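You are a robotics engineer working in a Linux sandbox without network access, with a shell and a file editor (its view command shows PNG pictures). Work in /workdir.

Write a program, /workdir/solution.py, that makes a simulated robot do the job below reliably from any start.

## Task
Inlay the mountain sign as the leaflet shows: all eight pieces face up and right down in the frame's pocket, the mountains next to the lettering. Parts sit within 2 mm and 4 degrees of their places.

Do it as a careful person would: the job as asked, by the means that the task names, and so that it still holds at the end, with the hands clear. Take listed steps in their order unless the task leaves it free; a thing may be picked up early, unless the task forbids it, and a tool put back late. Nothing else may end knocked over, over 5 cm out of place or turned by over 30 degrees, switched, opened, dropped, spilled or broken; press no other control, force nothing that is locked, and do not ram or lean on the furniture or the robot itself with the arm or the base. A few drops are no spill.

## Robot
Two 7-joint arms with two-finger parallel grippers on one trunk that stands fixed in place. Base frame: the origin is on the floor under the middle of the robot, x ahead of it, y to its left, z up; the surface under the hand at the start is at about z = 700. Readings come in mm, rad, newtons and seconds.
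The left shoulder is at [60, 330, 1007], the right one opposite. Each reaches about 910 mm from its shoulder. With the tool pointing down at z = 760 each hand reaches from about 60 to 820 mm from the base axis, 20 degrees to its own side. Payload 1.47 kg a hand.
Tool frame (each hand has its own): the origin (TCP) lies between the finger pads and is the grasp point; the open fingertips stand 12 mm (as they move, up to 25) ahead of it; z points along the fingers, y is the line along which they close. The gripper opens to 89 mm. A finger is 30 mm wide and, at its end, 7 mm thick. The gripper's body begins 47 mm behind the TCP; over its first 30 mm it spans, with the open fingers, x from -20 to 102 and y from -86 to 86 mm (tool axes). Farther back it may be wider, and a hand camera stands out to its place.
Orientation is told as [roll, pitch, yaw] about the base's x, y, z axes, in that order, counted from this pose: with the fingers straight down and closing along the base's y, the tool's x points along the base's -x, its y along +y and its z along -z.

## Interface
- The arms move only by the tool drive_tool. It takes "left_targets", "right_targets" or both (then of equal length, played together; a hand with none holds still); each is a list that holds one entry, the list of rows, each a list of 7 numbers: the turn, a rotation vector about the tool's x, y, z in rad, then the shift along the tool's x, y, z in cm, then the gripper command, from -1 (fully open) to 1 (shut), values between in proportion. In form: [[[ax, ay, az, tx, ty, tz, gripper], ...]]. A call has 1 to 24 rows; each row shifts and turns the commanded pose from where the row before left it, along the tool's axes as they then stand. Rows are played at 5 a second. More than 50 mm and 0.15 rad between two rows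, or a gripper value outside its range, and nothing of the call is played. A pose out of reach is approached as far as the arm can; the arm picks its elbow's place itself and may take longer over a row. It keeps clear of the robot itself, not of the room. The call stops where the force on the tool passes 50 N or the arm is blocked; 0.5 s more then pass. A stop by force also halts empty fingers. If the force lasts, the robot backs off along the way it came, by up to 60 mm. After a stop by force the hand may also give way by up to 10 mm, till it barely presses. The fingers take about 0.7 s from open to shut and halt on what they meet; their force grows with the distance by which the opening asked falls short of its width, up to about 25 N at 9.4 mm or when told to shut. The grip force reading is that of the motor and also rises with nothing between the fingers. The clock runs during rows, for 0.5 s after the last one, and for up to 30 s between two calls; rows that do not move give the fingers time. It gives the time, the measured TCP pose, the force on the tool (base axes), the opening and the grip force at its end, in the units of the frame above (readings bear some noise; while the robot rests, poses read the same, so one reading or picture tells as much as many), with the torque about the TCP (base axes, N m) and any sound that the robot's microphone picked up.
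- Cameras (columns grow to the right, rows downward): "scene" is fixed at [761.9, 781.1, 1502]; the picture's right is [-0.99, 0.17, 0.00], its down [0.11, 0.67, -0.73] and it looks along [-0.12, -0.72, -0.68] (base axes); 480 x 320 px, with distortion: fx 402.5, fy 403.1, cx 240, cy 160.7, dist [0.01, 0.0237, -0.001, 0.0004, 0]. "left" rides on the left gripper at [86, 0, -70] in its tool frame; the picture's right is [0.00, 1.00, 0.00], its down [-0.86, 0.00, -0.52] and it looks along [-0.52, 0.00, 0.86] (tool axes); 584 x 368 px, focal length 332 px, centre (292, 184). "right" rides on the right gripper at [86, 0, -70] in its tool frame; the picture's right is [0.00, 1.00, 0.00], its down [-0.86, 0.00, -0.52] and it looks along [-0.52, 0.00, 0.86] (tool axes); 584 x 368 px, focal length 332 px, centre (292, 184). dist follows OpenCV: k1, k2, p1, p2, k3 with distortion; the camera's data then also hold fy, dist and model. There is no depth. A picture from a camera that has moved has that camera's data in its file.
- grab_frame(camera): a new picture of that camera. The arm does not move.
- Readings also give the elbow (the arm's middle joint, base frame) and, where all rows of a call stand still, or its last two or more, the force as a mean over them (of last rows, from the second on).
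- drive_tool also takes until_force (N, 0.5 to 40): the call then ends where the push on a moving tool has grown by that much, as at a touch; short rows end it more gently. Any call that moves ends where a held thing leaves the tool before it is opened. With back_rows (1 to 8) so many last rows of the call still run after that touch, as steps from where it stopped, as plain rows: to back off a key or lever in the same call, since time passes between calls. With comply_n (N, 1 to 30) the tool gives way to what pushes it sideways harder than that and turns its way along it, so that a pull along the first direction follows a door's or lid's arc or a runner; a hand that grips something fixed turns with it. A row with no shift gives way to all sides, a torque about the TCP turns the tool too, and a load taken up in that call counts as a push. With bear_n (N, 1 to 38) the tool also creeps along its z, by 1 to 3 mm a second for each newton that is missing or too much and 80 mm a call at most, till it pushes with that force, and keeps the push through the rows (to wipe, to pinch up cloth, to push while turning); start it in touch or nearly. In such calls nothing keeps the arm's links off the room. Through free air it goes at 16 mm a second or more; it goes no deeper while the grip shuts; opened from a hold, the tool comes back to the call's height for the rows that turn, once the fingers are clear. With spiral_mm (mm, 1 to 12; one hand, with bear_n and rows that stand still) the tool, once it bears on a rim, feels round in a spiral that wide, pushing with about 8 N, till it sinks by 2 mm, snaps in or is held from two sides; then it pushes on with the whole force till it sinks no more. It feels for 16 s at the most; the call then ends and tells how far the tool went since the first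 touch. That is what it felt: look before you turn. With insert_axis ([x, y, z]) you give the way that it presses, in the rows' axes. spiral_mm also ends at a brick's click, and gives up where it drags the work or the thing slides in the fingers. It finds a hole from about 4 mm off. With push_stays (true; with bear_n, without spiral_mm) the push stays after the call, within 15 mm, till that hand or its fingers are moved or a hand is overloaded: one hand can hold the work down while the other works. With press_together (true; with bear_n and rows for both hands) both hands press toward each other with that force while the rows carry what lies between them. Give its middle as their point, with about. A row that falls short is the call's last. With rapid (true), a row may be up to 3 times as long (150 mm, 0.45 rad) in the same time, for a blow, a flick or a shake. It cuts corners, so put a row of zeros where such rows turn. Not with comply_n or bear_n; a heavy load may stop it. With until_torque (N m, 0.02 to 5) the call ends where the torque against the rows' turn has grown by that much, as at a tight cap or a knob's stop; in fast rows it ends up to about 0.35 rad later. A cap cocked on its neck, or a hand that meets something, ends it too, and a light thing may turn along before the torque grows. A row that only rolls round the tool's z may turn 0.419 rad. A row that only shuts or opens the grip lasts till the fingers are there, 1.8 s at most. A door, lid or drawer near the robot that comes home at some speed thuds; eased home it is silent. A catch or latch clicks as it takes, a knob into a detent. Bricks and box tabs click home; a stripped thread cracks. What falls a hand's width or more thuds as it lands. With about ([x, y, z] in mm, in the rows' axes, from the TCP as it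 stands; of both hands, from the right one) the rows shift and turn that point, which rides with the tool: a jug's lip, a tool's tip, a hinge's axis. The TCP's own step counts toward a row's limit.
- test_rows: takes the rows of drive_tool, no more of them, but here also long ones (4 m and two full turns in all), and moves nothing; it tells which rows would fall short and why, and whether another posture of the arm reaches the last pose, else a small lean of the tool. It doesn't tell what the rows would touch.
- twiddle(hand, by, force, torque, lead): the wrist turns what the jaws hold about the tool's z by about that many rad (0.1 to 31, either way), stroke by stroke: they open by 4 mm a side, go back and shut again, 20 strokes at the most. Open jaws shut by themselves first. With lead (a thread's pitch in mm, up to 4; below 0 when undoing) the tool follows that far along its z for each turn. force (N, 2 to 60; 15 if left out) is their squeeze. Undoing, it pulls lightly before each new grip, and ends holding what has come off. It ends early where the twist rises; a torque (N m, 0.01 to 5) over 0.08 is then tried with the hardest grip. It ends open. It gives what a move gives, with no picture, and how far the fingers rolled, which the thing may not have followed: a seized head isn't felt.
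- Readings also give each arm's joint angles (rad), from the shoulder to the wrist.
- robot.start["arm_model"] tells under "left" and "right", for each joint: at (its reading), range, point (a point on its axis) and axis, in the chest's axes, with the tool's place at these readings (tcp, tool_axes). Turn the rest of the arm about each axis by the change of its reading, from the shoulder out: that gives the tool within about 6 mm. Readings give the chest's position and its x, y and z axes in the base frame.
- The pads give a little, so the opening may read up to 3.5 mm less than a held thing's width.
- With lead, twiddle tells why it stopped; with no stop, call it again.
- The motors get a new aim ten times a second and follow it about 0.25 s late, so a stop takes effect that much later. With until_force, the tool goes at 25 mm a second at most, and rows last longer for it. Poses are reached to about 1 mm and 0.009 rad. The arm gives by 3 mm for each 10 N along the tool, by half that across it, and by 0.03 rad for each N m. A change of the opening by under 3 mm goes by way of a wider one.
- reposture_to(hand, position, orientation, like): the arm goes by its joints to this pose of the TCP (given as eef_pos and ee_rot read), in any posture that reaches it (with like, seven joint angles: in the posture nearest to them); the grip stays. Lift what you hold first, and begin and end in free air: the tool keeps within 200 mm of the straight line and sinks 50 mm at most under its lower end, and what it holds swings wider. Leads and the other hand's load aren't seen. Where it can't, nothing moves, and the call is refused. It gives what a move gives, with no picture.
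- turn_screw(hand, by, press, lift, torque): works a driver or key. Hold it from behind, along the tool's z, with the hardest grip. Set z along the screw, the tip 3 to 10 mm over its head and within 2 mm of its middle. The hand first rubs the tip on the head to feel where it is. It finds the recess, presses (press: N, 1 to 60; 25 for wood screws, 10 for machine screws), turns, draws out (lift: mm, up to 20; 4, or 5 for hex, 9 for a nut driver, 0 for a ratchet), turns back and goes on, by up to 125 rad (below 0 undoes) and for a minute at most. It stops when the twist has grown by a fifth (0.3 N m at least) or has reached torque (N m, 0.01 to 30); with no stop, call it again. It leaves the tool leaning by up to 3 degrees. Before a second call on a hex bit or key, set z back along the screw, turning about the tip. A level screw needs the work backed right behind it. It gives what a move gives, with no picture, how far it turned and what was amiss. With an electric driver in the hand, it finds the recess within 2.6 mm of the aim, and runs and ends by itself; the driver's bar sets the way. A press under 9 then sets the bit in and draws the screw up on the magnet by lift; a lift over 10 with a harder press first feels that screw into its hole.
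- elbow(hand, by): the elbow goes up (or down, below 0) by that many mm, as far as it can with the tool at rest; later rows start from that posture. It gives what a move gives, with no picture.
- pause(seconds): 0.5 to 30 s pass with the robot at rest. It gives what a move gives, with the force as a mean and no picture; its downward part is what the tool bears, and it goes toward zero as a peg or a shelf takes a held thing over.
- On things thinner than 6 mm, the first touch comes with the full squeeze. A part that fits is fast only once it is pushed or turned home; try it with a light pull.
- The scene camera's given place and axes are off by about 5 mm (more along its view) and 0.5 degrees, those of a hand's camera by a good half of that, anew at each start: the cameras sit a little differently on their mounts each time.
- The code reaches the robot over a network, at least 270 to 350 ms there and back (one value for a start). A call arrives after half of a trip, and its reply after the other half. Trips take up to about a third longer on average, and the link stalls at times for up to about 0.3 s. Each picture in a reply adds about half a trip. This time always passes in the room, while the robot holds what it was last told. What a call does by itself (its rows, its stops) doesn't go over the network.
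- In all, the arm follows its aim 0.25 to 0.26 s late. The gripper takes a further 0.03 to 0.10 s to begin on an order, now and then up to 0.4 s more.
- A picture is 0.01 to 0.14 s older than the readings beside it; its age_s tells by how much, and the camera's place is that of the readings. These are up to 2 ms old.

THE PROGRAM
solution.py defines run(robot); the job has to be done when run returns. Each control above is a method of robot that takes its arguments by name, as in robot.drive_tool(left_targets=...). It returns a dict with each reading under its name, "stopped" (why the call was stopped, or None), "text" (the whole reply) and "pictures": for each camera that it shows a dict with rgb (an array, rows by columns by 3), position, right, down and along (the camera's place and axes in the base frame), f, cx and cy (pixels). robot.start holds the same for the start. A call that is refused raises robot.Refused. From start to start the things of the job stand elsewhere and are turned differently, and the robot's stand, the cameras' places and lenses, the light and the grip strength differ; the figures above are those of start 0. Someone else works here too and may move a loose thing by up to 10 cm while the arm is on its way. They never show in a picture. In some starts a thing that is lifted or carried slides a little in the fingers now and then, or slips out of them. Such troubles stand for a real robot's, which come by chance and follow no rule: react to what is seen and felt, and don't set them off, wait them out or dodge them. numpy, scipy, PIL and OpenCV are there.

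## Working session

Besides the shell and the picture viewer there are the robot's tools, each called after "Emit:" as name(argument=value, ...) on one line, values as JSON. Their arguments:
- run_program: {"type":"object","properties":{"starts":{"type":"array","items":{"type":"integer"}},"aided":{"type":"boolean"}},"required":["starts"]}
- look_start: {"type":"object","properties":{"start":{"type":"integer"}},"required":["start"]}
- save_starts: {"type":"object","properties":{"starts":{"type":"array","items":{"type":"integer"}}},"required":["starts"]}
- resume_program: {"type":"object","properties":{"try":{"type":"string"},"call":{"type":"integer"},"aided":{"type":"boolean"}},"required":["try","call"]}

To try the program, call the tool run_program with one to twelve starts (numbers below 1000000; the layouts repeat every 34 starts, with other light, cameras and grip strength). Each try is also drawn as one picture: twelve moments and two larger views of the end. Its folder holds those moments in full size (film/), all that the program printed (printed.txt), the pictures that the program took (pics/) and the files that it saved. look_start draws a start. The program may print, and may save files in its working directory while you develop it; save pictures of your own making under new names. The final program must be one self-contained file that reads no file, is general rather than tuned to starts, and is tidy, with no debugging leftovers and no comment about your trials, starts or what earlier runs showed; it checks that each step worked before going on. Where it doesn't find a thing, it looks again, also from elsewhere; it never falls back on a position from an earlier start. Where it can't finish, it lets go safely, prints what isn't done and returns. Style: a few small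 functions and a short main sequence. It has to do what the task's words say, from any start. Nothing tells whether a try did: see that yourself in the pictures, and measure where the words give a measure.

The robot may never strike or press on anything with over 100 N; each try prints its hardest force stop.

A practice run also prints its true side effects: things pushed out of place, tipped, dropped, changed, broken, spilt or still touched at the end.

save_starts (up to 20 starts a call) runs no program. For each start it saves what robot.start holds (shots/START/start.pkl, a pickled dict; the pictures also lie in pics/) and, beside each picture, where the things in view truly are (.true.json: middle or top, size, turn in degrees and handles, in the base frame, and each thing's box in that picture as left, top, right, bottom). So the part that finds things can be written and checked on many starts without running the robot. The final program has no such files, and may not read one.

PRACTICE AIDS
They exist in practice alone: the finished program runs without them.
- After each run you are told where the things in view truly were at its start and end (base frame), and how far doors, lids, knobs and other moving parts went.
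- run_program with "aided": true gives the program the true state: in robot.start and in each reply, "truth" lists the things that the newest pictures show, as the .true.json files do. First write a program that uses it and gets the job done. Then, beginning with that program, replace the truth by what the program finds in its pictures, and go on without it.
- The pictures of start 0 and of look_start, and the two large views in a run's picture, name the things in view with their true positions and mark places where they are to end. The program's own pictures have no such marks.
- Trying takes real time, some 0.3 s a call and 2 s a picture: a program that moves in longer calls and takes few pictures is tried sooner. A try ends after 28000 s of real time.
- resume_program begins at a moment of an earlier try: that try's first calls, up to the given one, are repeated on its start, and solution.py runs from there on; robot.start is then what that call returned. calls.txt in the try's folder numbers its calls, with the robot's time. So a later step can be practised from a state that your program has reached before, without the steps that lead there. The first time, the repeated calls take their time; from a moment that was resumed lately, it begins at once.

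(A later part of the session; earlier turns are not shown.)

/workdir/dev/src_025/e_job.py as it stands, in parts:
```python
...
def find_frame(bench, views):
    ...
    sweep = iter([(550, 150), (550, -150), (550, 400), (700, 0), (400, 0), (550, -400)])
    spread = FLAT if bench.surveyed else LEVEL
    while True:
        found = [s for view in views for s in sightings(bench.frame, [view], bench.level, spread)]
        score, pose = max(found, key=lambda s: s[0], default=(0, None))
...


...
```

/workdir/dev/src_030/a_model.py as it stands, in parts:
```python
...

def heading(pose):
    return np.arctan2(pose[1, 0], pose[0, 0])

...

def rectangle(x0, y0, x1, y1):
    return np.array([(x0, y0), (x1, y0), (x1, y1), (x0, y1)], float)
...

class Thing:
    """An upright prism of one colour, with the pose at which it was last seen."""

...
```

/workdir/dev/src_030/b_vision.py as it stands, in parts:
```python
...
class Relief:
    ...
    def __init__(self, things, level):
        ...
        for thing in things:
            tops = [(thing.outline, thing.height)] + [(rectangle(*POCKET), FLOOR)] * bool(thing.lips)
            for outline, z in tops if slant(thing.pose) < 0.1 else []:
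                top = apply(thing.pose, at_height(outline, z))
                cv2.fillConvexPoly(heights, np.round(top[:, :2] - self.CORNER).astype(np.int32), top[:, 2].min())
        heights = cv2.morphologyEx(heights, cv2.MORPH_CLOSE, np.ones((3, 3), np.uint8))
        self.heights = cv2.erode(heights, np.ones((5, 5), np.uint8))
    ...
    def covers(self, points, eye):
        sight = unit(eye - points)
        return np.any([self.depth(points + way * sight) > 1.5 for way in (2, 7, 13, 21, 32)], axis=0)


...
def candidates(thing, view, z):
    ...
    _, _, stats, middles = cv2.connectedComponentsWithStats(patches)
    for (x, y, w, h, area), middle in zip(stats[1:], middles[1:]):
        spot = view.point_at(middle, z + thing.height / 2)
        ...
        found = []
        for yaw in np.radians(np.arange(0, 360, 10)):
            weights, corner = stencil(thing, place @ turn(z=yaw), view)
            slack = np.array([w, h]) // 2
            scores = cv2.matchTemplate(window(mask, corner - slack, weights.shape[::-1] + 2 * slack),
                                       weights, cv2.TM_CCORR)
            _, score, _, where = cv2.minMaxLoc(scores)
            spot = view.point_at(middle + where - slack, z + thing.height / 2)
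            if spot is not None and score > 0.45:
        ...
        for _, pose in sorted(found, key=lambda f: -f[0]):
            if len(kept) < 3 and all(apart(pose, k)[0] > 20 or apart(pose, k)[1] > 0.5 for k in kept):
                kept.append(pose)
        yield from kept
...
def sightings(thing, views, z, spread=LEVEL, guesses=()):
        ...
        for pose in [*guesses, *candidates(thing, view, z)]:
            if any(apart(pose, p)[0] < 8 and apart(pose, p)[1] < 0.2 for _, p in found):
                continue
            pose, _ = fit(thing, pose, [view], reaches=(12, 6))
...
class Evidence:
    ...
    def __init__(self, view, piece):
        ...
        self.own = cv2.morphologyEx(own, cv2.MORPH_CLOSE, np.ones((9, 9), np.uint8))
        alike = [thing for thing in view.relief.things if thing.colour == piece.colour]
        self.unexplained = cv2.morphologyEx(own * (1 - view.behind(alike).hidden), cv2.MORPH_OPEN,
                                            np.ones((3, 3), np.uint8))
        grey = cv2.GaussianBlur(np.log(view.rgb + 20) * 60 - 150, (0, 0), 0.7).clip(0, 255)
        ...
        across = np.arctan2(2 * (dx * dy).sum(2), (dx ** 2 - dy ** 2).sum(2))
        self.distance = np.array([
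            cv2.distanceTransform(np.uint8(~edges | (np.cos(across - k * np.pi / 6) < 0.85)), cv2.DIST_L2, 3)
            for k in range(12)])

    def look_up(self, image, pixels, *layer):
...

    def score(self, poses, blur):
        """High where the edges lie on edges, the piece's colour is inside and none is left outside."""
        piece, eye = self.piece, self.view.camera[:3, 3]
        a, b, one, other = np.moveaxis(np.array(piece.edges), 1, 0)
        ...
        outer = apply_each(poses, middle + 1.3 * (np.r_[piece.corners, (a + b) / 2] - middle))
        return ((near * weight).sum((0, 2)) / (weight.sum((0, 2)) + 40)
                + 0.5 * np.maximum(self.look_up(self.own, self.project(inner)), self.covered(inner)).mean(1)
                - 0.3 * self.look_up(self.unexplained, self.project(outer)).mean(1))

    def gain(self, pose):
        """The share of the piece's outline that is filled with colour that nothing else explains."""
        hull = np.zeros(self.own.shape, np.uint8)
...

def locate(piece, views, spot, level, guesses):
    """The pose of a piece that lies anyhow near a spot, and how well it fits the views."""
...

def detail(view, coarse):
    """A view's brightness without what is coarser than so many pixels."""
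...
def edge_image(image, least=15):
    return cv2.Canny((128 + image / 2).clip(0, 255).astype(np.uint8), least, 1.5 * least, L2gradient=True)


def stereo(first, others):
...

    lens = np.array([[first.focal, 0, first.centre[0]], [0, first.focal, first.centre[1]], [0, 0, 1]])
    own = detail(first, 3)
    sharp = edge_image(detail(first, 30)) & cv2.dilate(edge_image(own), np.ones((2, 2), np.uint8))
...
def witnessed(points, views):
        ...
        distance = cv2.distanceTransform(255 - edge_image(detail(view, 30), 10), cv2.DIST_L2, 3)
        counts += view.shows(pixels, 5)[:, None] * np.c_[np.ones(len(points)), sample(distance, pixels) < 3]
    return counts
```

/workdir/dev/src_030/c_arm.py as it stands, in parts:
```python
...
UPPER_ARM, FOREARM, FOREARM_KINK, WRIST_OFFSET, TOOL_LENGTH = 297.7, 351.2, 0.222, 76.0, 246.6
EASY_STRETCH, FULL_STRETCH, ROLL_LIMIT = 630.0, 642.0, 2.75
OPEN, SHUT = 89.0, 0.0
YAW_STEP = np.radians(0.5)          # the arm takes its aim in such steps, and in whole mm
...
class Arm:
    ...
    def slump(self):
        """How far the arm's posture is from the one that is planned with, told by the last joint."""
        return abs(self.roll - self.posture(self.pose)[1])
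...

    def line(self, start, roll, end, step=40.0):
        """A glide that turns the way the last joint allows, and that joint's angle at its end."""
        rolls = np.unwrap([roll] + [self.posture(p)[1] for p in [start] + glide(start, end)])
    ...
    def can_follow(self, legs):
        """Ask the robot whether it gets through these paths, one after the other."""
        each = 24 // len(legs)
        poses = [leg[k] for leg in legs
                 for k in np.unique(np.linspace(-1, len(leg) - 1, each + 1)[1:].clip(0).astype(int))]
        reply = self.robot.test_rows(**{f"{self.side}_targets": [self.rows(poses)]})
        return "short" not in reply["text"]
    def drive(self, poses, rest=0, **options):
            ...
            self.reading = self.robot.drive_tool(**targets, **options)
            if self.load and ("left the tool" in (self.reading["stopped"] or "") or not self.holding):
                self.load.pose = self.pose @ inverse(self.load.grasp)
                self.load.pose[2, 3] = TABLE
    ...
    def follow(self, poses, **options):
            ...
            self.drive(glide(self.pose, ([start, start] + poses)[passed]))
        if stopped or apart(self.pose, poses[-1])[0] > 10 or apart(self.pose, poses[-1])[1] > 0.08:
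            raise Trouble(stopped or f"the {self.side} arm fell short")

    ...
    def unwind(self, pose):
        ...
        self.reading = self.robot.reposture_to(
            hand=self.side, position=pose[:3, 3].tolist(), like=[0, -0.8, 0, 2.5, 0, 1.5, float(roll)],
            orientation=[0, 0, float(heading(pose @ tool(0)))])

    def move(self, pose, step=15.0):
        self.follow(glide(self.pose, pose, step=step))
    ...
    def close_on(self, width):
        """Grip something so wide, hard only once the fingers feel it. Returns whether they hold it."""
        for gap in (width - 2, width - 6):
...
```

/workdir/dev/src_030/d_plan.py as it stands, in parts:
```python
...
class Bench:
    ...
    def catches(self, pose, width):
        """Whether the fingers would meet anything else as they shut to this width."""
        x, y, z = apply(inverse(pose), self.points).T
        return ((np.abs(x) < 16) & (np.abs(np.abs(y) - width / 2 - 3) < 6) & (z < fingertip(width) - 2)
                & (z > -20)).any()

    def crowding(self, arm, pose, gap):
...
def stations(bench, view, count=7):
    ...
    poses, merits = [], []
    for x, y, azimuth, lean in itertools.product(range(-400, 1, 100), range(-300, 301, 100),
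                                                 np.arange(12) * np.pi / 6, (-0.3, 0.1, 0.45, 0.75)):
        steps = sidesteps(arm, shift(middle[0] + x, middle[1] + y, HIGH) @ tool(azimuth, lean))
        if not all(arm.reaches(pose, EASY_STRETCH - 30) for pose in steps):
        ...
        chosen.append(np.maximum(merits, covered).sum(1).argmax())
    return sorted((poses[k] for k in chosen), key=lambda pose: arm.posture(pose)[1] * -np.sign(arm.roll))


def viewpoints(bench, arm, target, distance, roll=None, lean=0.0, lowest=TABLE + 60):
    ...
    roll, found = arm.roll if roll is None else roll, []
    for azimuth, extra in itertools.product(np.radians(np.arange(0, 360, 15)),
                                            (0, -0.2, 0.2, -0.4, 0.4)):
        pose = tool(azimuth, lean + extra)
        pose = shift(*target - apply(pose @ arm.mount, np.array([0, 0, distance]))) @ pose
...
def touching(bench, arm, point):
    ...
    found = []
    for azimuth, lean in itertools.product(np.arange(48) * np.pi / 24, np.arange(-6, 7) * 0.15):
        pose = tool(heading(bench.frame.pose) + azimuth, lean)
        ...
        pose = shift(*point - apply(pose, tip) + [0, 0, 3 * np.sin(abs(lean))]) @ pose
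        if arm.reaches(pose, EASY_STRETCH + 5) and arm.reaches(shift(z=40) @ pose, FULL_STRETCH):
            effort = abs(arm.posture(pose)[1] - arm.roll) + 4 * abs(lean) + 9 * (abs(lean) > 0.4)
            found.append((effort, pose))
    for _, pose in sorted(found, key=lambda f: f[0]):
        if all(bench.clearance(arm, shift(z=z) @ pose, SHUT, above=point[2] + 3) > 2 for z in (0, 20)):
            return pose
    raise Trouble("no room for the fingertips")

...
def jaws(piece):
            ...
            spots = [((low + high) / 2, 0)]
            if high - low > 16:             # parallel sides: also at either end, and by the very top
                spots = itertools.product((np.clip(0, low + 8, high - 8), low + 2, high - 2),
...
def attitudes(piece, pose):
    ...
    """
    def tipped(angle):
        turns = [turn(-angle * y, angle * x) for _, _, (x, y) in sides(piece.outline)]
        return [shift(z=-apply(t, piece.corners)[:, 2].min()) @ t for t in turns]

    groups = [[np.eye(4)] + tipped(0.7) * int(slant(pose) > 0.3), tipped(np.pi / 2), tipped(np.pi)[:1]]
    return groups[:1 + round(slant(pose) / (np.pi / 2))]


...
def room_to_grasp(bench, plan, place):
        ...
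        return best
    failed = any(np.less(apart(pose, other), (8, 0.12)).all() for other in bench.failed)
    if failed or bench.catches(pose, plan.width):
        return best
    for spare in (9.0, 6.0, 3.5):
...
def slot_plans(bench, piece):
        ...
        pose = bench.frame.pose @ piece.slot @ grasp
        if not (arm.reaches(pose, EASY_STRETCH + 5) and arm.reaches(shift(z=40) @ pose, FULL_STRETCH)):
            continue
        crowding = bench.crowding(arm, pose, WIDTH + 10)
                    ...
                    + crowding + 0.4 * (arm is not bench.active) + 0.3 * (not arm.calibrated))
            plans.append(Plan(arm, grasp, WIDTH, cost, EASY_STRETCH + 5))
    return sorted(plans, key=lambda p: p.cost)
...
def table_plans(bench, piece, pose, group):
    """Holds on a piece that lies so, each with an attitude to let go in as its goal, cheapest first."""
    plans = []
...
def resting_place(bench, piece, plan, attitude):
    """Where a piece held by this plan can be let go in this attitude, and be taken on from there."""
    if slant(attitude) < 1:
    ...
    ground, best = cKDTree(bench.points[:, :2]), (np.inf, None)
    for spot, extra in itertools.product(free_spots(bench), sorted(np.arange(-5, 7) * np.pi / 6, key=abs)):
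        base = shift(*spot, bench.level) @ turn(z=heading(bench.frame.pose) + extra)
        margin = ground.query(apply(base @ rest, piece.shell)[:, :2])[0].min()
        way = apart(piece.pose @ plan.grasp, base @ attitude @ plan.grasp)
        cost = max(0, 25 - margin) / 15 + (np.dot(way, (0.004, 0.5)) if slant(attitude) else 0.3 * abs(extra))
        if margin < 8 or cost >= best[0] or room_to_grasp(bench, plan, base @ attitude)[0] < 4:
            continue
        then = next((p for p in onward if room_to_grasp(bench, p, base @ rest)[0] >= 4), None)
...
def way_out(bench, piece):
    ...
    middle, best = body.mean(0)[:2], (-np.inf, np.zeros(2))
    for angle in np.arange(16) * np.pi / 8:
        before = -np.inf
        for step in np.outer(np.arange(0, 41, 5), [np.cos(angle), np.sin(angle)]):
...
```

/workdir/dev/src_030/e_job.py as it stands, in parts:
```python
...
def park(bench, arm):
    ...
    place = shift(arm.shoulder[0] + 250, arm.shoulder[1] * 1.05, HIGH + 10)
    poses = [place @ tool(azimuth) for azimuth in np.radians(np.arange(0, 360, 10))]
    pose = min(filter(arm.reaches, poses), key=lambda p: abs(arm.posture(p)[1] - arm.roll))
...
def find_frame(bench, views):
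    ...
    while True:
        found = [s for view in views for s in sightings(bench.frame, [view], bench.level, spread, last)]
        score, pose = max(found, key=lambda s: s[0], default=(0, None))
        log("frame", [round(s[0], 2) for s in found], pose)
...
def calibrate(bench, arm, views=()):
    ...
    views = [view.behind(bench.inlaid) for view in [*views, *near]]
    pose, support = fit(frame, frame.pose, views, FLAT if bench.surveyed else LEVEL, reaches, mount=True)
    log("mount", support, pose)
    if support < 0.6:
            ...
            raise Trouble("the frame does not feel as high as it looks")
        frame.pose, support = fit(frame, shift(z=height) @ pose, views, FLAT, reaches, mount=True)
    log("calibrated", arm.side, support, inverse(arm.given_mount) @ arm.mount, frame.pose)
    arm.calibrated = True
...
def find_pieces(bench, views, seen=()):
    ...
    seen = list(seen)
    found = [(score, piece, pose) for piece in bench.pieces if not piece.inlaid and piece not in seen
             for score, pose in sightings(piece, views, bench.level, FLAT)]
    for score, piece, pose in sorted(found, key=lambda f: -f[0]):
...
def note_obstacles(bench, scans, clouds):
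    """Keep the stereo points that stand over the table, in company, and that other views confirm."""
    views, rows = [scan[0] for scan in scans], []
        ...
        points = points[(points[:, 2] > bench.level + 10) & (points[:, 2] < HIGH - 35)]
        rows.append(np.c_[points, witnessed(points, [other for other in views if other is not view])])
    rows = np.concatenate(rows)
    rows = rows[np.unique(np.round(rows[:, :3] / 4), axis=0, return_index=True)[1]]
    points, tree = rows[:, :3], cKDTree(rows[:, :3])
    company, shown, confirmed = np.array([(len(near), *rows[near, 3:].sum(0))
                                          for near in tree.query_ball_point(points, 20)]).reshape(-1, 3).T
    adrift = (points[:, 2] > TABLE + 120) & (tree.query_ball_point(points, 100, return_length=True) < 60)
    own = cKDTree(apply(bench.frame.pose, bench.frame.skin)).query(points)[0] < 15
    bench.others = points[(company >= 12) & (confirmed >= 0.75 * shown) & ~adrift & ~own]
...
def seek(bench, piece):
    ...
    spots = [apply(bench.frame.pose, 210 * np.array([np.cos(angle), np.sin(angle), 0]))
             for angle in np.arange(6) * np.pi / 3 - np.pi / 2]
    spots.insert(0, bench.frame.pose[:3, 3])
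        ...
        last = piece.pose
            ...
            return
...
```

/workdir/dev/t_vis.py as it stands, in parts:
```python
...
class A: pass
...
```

```bash
cd /workdir && python3 - <<'E'
exec(open('dev/ed.py').read())
edit('b_vision.py',[
("""            tops = [(thing.outline, thing.height)] + [(rectangle(*POCKET), FLOOR)] * bool(thing.lips)
""","""            tops = [(thing.outline, thing.height)]
            if isinstance(thing, Frame):
                tops.append((rectangle(*POCKET), FLOOR))
"""),
("""                cv2.fillConvexPoly(heights, np.round(top[:, :2] - self.CORNER).astype(np.int32), top[:, 2].min())
""","""                cells = np.round(top[:, :2] - self.CORNER).astype(np.int32)
                cv2.fillConvexPoly(heights, cells, top[:, 2].min())
"""),
("""        return np.any([self.depth(points + way * sight) > 1.5 for way in (2, 7, 13, 21, 32)], axis=0)
""","""        return np.any([self.depth(points + way * sight) > 1.5 for way in (2, 7, 13, 21, 32)], 0)
"""),
("""    for (x, y, w, h, area), middle in""","""    for (_, _, w, h, area), middle in"""),
("""            scores = cv2.matchTemplate(window(mask, corner - slack, weights.shape[::-1] + 2 * slack),
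                                       weights, cv2.TM_CCORR)
            _, score, _, where = cv2.minMaxLoc(scores)
""","""            part = window(mask, corner - slack, weights.shape[::-1] + 2 * slack)
            _, score, _, where = cv2.minMaxLoc(cv2.matchTemplate(part, weights, cv2.TM_CCORR))
"""),
("""            if len(kept) < 3 and all(apart(pose, k)[0] > 20 or apart(pose, k)[1] > 0.5 for k in kept):
""","""            if len(kept) < 3 and not any(alike(pose, other, 20, 0.5) for other in kept):
"""),
("""            if any(apart(pose, p)[0] < 8 and apart(pose, p)[1] < 0.2 for _, p in found):
""","""            if any(alike(pose, other, 8, 0.2) for _, other in found):
"""),
("""        alike = [thing for thing in view.relief.things if thing.colour == piece.colour]
        self.unexplained = cv2.morphologyEx(own * (1 - view.behind(alike).hidden), cv2.MORPH_OPEN,
""","""        known = [thing for thing in view.relief.things if thing.colour == piece.colour]
        self.unexplained = cv2.morphologyEx(own * (1 - view.behind(known).hidden), cv2.MORPH_OPEN,
"""),
("""        self.distance = np.array([
            cv2.distanceTransform(np.uint8(~edges | (np.cos(across - k * np.pi / 6) < 0.85)), cv2.DIST_L2, 3)
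            for k in range(12)])
""","""        layers = [edges & (np.cos(across - k * np.pi / 6) >= 0.85) for k in range(12)]
        self.distance = np.array([cv2.distanceTransform(np.uint8(~layer), cv2.DIST_L2, 3)
                                  for layer in layers])       # to edges of each direction
"""),
("""    def score(self, poses, blur):
        \"\"\"High where the edges lie on edges, the piece's colour is inside and none is left outside.\"\"\"
""","""    def votes(self, points):
        \"\"\"For each point, above zero if it shows the piece's colour, below if it shows another.\"\"\"
        pixels = self.project(points)
        votes = 2 * self.look_up(self.own, pixels) + self.look_up(self.unexplained, pixels) - 2
        return np.where(self.view.shows(pixels), votes, 0)

    def score(self, poses, blur):
        \"\"\"High where edges lie on edges, the piece's colour is inside and none is left outside.\"\"\"
"""),
("""        return ((near * weight).sum((0, 2)) / (weight.sum((0, 2)) + 40)
                + 0.5 * np.maximum(self.look_up(self.own, self.project(inner)), self.covered(inner)).mean(1)
""","""        filled = np.maximum(self.look_up(self.own, self.project(inner)), self.covered(inner))
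        return ((near * weight).sum((0, 2)) / (weight.sum((0, 2)) + 40) + 0.5 * filled.mean(1)
"""),
("""The share of the piece's outline that is filled with colour that nothing else explains.""",
 """The share of the piece's outline that holds colour which nothing else explains."""),
(between('b_vision.py','def locate(','def detail('),
'''def scattered(random, count, distance, angles):
    poses = np.tile(np.eye(4), (count, 1, 1))
    poses[:, :3, :3] = Rotation.from_rotvec(random.normal(size=(count, 3)) * angles).as_matrix()
    poses[:, :3, 3] = random.normal(size=(count, 3)) * distance
    return poses


def plausibility(evidence, poses, blur):
    """The views' mean score for each pose, less if the piece would sink into something or float."""
    relief, piece = evidence[0].view.relief, evidence[0].piece
    sunk = relief.depth(apply_each(poses, piece.shell[::5])).max(1)
    return (np.mean([e.score(poses, blur) for e in evidence], axis=0)
            - np.maximum(np.maximum(sunk - blur, -sunk - 3 * blur), 0) / 30)


def best_poses(evidence, middles, tilts, random, count=6000):
    """Try many poses near these middles and tilts, and refine ever fewer of them, down to two."""
    under = shift(z=-evidence[0].piece.height / 2)
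    poses = (scattered(random, count, 0, [0, 0, 9]) @ scattered(random, count, 2, [0.25, 0.25, 0])
             @ random.choice(tilts, count))
    poses[:, :3, 3] += random.choice(middles, count)
    poses = poses[np.argsort(-plausibility(evidence, poses @ under, 6))[:60]]
    for size in np.geomspace(4, 0.6, 14):
        tried = poses @ scattered(random, 20 * len(poses), size, size / 25).reshape(20, -1, 4, 4)
        tried[0] = poses
        merit = plausibility(evidence, tried.reshape(-1, 4, 4) @ under, 1 + size).reshape(20, -1)
        order = np.argsort(-merit.max(0))[:int(0.85 * len(poses)) + 1]
        poses = tried[merit.argmax(0)[order], order]
    return list(poses[:2] @ under)


def locate(piece, views, spot, level, guesses):
    """The merit, edge support and pose of the best fit for a piece that lies anyhow near a spot."""
    def ranked(pose, spread, bonus=0.0):
        pose, support = fit(piece, pose, views, spread, (4, 3, 2))
        gain = np.mean([e.gain(pose) for e in evidence])
        return support + plausibility(evidence, pose[None], 1.5)[0] + gain + bonus, support, pose

    random, evidence = np.random.default_rng(0), [Evidence(view, piece) for view in views]
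    grid = np.mgrid[-130:130:4, -130:130:4, 8:62:4].reshape(3, -1).T + [*spot, level]
    middles = grid[(sum(e.votes(grid) for e in evidence) >= 2) & (views[0].relief.depth(grid) < -6)]
    face_up, face_down = [np.eye(4)], [turn(x=np.pi)]
    kinds = [face_up, face_up, face_down, tipped(piece, np.pi / 2), scattered(random, 6000, 0, 3)]
    loose = [ranked(pose, FREE) for tilts in (kinds if len(middles) >= 10 else [])
             for pose in best_poses(evidence, middles, tilts, random)]
    floors = [shift(*pose[:2, 3], z) @ turn(z=heading(pose)) for _, _, pose in loose
              for z in (level, level + FLOOR) if slant(pose) < 0.15 and abs(pose[2, 3] - z) < 5]
    found = loose + [ranked(pose, FLAT, bonus=0.2) for pose in guesses + floors]
    log("    rank", *[r[0] for r in sorted(found, key=lambda r: -r[0])[:4]])
    return max(found, key=lambda f: f[0], default=(0, 0, None))


'''),
("""    return cv2.Canny((128 + image / 2).clip(0, 255).astype(np.uint8), least, 1.5 * least, L2gradient=True)
""","""    grey = (128 + image / 2).clip(0, 255).astype(np.uint8)
    return cv2.Canny(grey, least, 1.5 * least, L2gradient=True)
"""),
("""    lens = np.array([[first.focal, 0, first.centre[0]], [0, first.focal, first.centre[1]], [0, 0, 1]])
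""","""    lens = np.c_[np.eye(3, 2) * first.focal, [*first.centre, 1]]
"""),
("""        counts += view.shows(pixels, 5)[:, None] * np.c_[np.ones(len(points)), sample(distance, pixels) < 3]
""","""        shown = view.shows(pixels, 5)
        counts += np.c_[shown, shown & (sample(distance, pixels) < 3)]
"""),
])
edit('a_model.py',[
("""def rectangle(x0""","""def alike(a, b, distance, angle):
    return bool(np.less(apart(a, b), (distance, angle)).all())


def rectangle(x0"""),
("""class Thing:
""","""def tipped(thing, angle):
    \"\"\"The turns that tip a thing over each of its sides by an angle.\"\"\"
    return [turn(-angle * y, angle * x) for _, _, (x, y) in sides(thing.outline)]


class Thing:
"""),
])
edit('c_arm.py',[
("""How far the arm's posture is from the one that is planned with, told by the last joint.""",
 """How far the arm's posture is from the planned one, told by the last joint."""),
("""        each = 24 // len(legs)
        poses = [leg[k] for leg in legs
                 for k in np.unique(np.linspace(-1, len(leg) - 1, each + 1)[1:].clip(0).astype(int))]
""","""        shares = np.linspace(0, 1, 24 // len(legs) + 1)[1:]
        poses = [leg[k] for leg in legs
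                 for k in np.unique((shares * len(leg) - 1).clip(0).astype(int))]
"""),
("""            if self.load and ("left the tool" in (self.reading["stopped"] or "") or not self.holding):
""","""            lost = "left the tool" in (self.reading["stopped"] or "") or not self.holding
            if self.load and lost:
"""),
("""        if stopped or apart(self.pose, poses[-1])[0] > 10 or apart(self.pose, poses[-1])[1] > 0.08:
""","""        if stopped or not alike(self.pose, poses[-1], 10, 0.08):
"""),
("""            hand=self.side, position=pose[:3, 3].tolist(), like=[0, -0.8, 0, 2.5, 0, 1.5, float(roll)],
            orientation=[0, 0, float(heading(pose @ tool(0)))])
""","""            hand=self.side, position=pose[:3, 3].tolist(),
            orientation=[0, 0, float(heading(pose @ tool(0)))],
            like=[0, -0.8, 0, 2.5, 0, 1.5, float(roll)])
"""),
("""Grip something so wide, hard only once the fingers feel it. Returns whether they hold it.""",
 """Grip something so wide, hard only once it is felt. Returns whether it is held."""),
("""    def line(self, start, roll, end, step=40.0):
""","""    def works_at(self, pose):
        \"\"\"Whether the arm reaches a pose well enough for fine work, and can rise from there.\"\"\"
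        return self.reaches(pose, WORK_STRETCH) and self.reaches(shift(z=40) @ pose, FULL_STRETCH)

    def line(self, start, roll, end, step=40.0):
"""),
("""EASY_STRETCH, FULL_STRETCH, ROLL_LIMIT = 630.0, 642.0, 2.75
""","""EASY_STRETCH, WORK_STRETCH, FULL_STRETCH = 630.0, 635.0, 642.0      # from shoulder to wrist
ROLL_LIMIT = 2.75
"""),
])
edit('d_plan.py',[
("""        x, y, z = apply(inverse(pose), self.points).T
        return ((np.abs(x) < 16) & (np.abs(np.abs(y) - width / 2 - 3) < 6) & (z < fingertip(width) - 2)
                & (z > -20)).any()
""","""        x, y, z = apply(inverse(pose), self.points).T
        swept = (np.abs(x) < 16) & (np.abs(np.abs(y) - width / 2 - 3) < 6)
        return (swept & (z > -20) & (z < fingertip(width) - 2)).any()
"""),
("""    for x, y, azimuth, lean in itertools.product(range(-400, 1, 100), range(-300, 301, 100),
                                                 np.arange(12) * np.pi / 6, (-0.3, 0.1, 0.45, 0.75)):
""","""    for x, y, azimuth, lean in itertools.product(
            range(-400, 1, 100), range(-300, 301, 100), around(12), (-0.3, 0.1, 0.45, 0.75)):
"""),
("""    return sorted((poses[k] for k in chosen), key=lambda pose: arm.posture(pose)[1] * -np.sign(arm.roll))
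""","""    return sorted((poses[k] for k in chosen), key=lambda p: arm.posture(p)[1] * -np.sign(arm.roll))
"""),
("""    for azimuth, extra in itertools.product(np.radians(np.arange(0, 360, 15)),
                                            (0, -0.2, 0.2, -0.4, 0.4)):
""","""    for azimuth, extra in itertools.product(around(24), (0, -0.2, 0.2, -0.4, 0.4)):
"""),
("np.arange(48) * np.pi / 24, np.arange(-6, 7) * 0.15):","around(48), np.arange(-6, 7) * 0.15):"),
("""        if arm.reaches(pose, EASY_STRETCH + 5) and arm.reaches(shift(z=40) @ pose, FULL_STRETCH):
            effort""","""        if arm.works_at(pose):
            effort"""),
("""        if all(bench.clearance(arm, shift(z=z) @ pose, SHUT, above=point[2] + 3) > 2 for z in (0, 20)):
""","""        if all(bench.clearance(arm, shift(z=z) @ pose, SHUT, above=point[2] + 3) > 2
               for z in (0, 20)):
"""),
("# parallel sides: also at either end, and by the very top","# parallel sides: also at the ends, and by the top"),
("""    def tipped(angle):
        turns = [turn(-angle * y, angle * x) for _, _, (x, y) in sides(piece.outline)]
        return [shift(z=-apply(t, piece.corners)[:, 2].min()) @ t for t in turns]

    groups = [[np.eye(4)] + tipped(0.7) * int(slant(pose) > 0.3), tipped(np.pi / 2), tipped(np.pi)[:1]]
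    return groups[:1 + round(slant(pose) / (np.pi / 2))]
""","""    leaning = tipped(piece, 0.7) if slant(pose) > 0.3 else []
    groups = [[np.eye(4), *leaning], tipped(piece, np.pi / 2), tipped(piece, np.pi)[:1]]
    return [[shift(z=-apply(t, piece.corners)[:, 2].min()) @ t for t in group]
            for group in groups[:1 + round(slant(pose) / (np.pi / 2))]]
"""),
("""    failed = any(np.less(apart(pose, other), (8, 0.12)).all() for other in bench.failed)
    if failed or bench.catches(pose, plan.width):
""","""    if any(alike(pose, other, 8, 0.12) for other in bench.failed) or bench.catches(pose, plan.width):
"""),
("""        if not (arm.reaches(pose, EASY_STRETCH + 5) and arm.reaches(shift(z=40) @ pose, FULL_STRETCH)):
""","""        if not arm.works_at(pose):
"""),
("Plan(arm, grasp, WIDTH, cost, EASY_STRETCH + 5)","Plan(arm, grasp, WIDTH, cost, WORK_STRETCH)"),
("Holds on a piece that lies so, each with an attitude to let go in as its goal, cheapest first.",
 "Holds on a piece that lies so, with an attitude to let go in as the goal, cheapest first."),
("Where a piece held by this plan can be let go in this attitude, and be taken on from there.",
 "Where a piece held by this plan can be let go in this attitude, and be taken up again."),
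("""    for spot, extra in itertools.product(free_spots(bench), sorted(np.arange(-5, 7) * np.pi / 6, key=abs)):
""","""    for spot, extra in itertools.product(free_spots(bench), sorted(np.pi - around(12), key=abs)):
"""),
("""        cost = max(0, 25 - margin) / 15 + (np.dot(way, (0.004, 0.5)) if slant(attitude) else 0.3 * abs(extra))
""","""        cost = max(0, 25 - margin) / 15
        cost += np.dot(way, (0.004, 0.5)) if slant(attitude) else 0.3 * abs(extra)
"""),
("    for angle in np.arange(16) * np.pi / 8:\n","    for angle in around(16):\n"),
])
edit('a_model.py',[
("""def heading(pose):""","""def around(count):
    \"\"\"So many angles, spread evenly over a full turn.\"\"\"
    return np.arange(count) * 2 * np.pi / count


def heading(pose):"""),
])
edit('b_vision.py',[("for yaw in np.radians(np.arange(0, 360, 10)):","for yaw in around(36):")])
edit('e_job.py',[
("for azimuth in np.radians(np.arange(0, 360, 10))]","for azimuth in around(36)]"),
("""        found = [s for view in views for s in sightings(bench.frame, [view], bench.level, spread, last)]
""","""        found = [sighting for view in views
                 for sighting in sightings(bench.frame, [view], bench.level, spread, last)]
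"""),
("""    pose, support = fit(frame, frame.pose, views, FLAT if bench.surveyed else LEVEL, reaches, mount=True)
""","""    spread = FLAT if bench.surveyed else LEVEL
    pose, support = fit(frame, frame.pose, views, spread, reaches, mount=True)
"""),
("""        frame.pose, support = fit(frame, shift(z=height) @ pose, views, FLAT, reaches, mount=True)
    log("calibrated", arm.side, support,""","""        frame.pose, _ = fit(frame, shift(z=height) @ pose, views, FLAT, reaches, mount=True)
    log("calibrated", arm.side,"""),
("""    found = [(score, piece, pose) for piece in bench.pieces if not piece.inlaid and piece not in seen
""","""    found = [(score, piece, pose) for piece in bench.pieces if piece not in seen + bench.inlaid
"""),
("Keep the stereo points that stand over the table, in company, and that other views confirm.",
 "Keep the stereo points that stand over the table in groups and show in other views too."),
("""        rows.append(np.c_[points, witnessed(points, [other for other in views if other is not view])])
""","""        rows.append(np.c_[points, witnessed(points, [v for v in views if v is not view])])
"""),
("""    company, shown, confirmed = np.array([(len(near), *rows[near, 3:].sum(0))
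                                          for near in tree.query_ball_point(points, 20)]).reshape(-1, 3).T
    adrift = (points[:, 2] > TABLE + 120) & (tree.query_ball_point(points, 100, return_length=True) < 60)
""","""    sums = [(len(near), *rows[near, 3:].sum(0)) for near in tree.query_ball_point(points, 20)]
    company, shown, confirmed = np.reshape(sums, (-1, 3)).T
    lonely = tree.query_ball_point(points, 100, return_length=True) < 60
    adrift = lonely & (points[:, 2] > TABLE + 120)
"""),
("for angle in np.arange(6) * np.pi / 3 - np.pi / 2]","for angle in around(6) - np.pi / 2]"),
("""        if search(bench, piece, spot) or (piece.pose is not last and search(bench, piece, piece.pose[:3, 3])):
            return
""","""        if search(bench, piece, spot):
            return
        if piece.pose is not last and search(bench, piece, piece.pose[:3, 3]):
            return                      # it was glimpsed elsewhere, and a close look bears that out
"""),
])
edit('f_work.py',[
("Whether there is a way through all poses of a plan, and the robot says that it gets through.",
 "Whether there is a clear way through a plan, and the robot says that it gets through."),
("""            arm.feel(shift(*step, float(arm.read("wrist_force")[2] > 3)) @ arm.pose, TOUCH, step=1.0)
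""","""            ease = 1 if arm.read("wrist_force")[2] > 3 else 0
            arm.feel(shift(*step, ease) @ arm.pose, TOUCH, step=1.0)
"""),
("""    if distance < (2.5""","""    if distance < (2.5"""),
("""        except (Trouble, robot.Refused) as trouble:
""","""        except (Trouble, robot.Refused, ValueError, cv2.error) as trouble:
"""),
("""    \"\"\"Call step until it returns without trouble, with the remedy in between.\"\"\"
""","""    \"\"\"Call step until it returns without trouble, with the remedy in between.

    A picture that shows too little to compute with counts as trouble too.
    \"\"\"
"""),
])
E
python3 dev/clean.py; awk 'length>100 {print FILENAME":"FNR": "$0}' solution.py; cat dev/t11.py
```

```text
unused []
unused attrs set()
undefined []
long insert 36
lines 1862 over 100: 1 max 101
solution.py:1182:     if any(alike(pose, other, 8, 0.12) for other in bench.failed) or bench.catches(pose, plan.width):
# replay every locate of some runs
exec(open('/workdir/dev/off.py').read())
exec(open('/workdir/dev/logpatch.py').read().split("_S=")[0])
import re
def log(*a): print(*map(_fmt,a))
def wire(v,items,s=2):
    im=cv2.resize(v.rgb.astype(np.uint8),None,fx=s,fy=s,interpolation=cv2.INTER_CUBIC)
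    for t,pp,c in items:
        for j,(a_,b_,_,_) in enumerate(t.edges):
            q=(v.project(pp,np.array([a_,b_]))+.5)*s-.5
            cv2.line(im,tuple((q[0]*8).astype(int)),tuple((q[1]*8).astype(int)),c if j%3==0 else (0,255,255),1,cv2.LINE_AA,3)
    c=(v.project(items[0][1],items[0][0].corners).mean(0)*s).astype(int)
    return window(im,c-150,(300,300))
def parse(txt):
    m=re.search(r'<(\S+) (\S+) (\S+) yaw (\S+)',txt); x,y,z,a=map(float,m.groups()); return shift(x,y,z)@turn(z=np.radians(a))
def cases(run,only=None):
    b,V,d=dbg(run); th={t.name:t for t in b.pieces}
    for p in b.pieces: p.pose=None
    cur=None
    for line in open(f'/workdir/runs/{run}/printed.txt'):
        m=re.match(r'\[(\d+) \d+s\] (\w+) (.*)',line)
        if not m: continue
        n,kind,rest=int(m[1]),m[2],m[3]
        if kind in('frame','calibrated') and '<' in rest: b.frame.pose=parse(rest[rest.rindex('<'):])
        name=next((k for k in th if rest.startswith(k)),None)
        if kind=='PLAN': cur=th[name]
        if kind=='found' and not (only and n in only and th[name] is cur): th[name].pose=parse(rest)
        if (kind=='located' and not only) or (only and n in only and kind in('found','located') and th[name] is cur):
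            piece=th[name]
            for j,p in enumerate(b.pieces): p.inlaid=j<b.pieces.index(piece)
            b.refresh()
            k=max(k for k,v in enumerate(V) if v.n<=n); views=V[k-2:k+1]
            views[0].arm.mount=d['views'][k]['mount']
            spot=np.mean([v.point_at(v.centre,720) for v in views],axis=0)[:2]
            yield b,piece,views,spot,n,line
if __name__=='__main__':
    ims=[]
    for spec in sys.argv[2:]:
        run,_,only=spec.partition(':')
        for b,piece,views,spot,n,line in cases(run,[int(x) for x in only.split(',')] if only else None):
            print(run,line[:130].strip())
            rel=Relief([t for t in [b.frame,*b.pieces] if t is not piece and t.pose is not None],b.level)
            t=time.time(); sc,sup,pose=locate(piece,[v.among(rel) for v in views],spot,b.level,[b.frame.pose@piece.slot])
            print('  t',round(time.time()-t,1),flush=True)
            ims+=[wire(v,[(piece,pose,(255,255,0))]) for v in views]
    save(sys.argv[1],montage(ims,6))
```

```bash
cd /workdir && ls && ls src dev | head -80 && wc -l src/*.py solution.py && cat build.sh
```

```text
build.sh
dev
pics
runs
shots
solution.py
src
start0
dev:
a.png
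b.png
brief.sh
cl_012_start17.pkl
cl_012_start21.pkl
cl_012_start22.pkl
cl_015_start0.pkl
cl_015_start1.pkl
cl_015_start17.pkl
cl_015_start2.pkl
cl_015_start22.pkl
cl_015_start3.pkl
cl_015_start4.pkl
cl_015_start5.pkl
clean.py
cloud17.npy
clouds.py
col.py
draw.py
ed.py
leaf.png
lib0.py
logpatch.py
m.png
m_left_0.png
m_left_1.png
m_left_2.png
m_right_0.png
m_right_1.png
m_right_2.png
m_scene_0.png
m_scene_1.png
m_scene_2.png
main_q.py
main_survey.py
main_x1.py
main_x2.py
main_x3.py
main_xcock.py
main_xdrop.py
main_xflip.py
main_xnudge.py
main_xpick.py
meas.py
mont.py
o1.txt
o2.txt
off.py
sol_016.py
src_009
src_012
src_015
src_015b
src_018
src_025
src_027
src_030
t10.py
t11.py
t12.py
t13.py
t14.py
t15.py
t2.py
t20.py
t21.py
t22.py
t23.py
t24.py
t25.py
t26.py
t3.py
t4.py
t5.py
t6.py
t7.py
t8.py
t9.py
t_vis.py
   175 src/a_model.py
   490 src/b_vision.py
   229 src/c_arm.py
   424 src/d_plan.py
   260 src/e_job.py
   309 src/f_work.py
  1862 solution.py
  3749 total
#!/bin/sh
cd /workdir; cat src/[a-f]_*.py dev/logpatch.py > solution.py; python3 -m pyflakes solution.py 2>/dev/null; python3 -c "import ast;ast.parse(open('/workdir/solution.py').read())"
```

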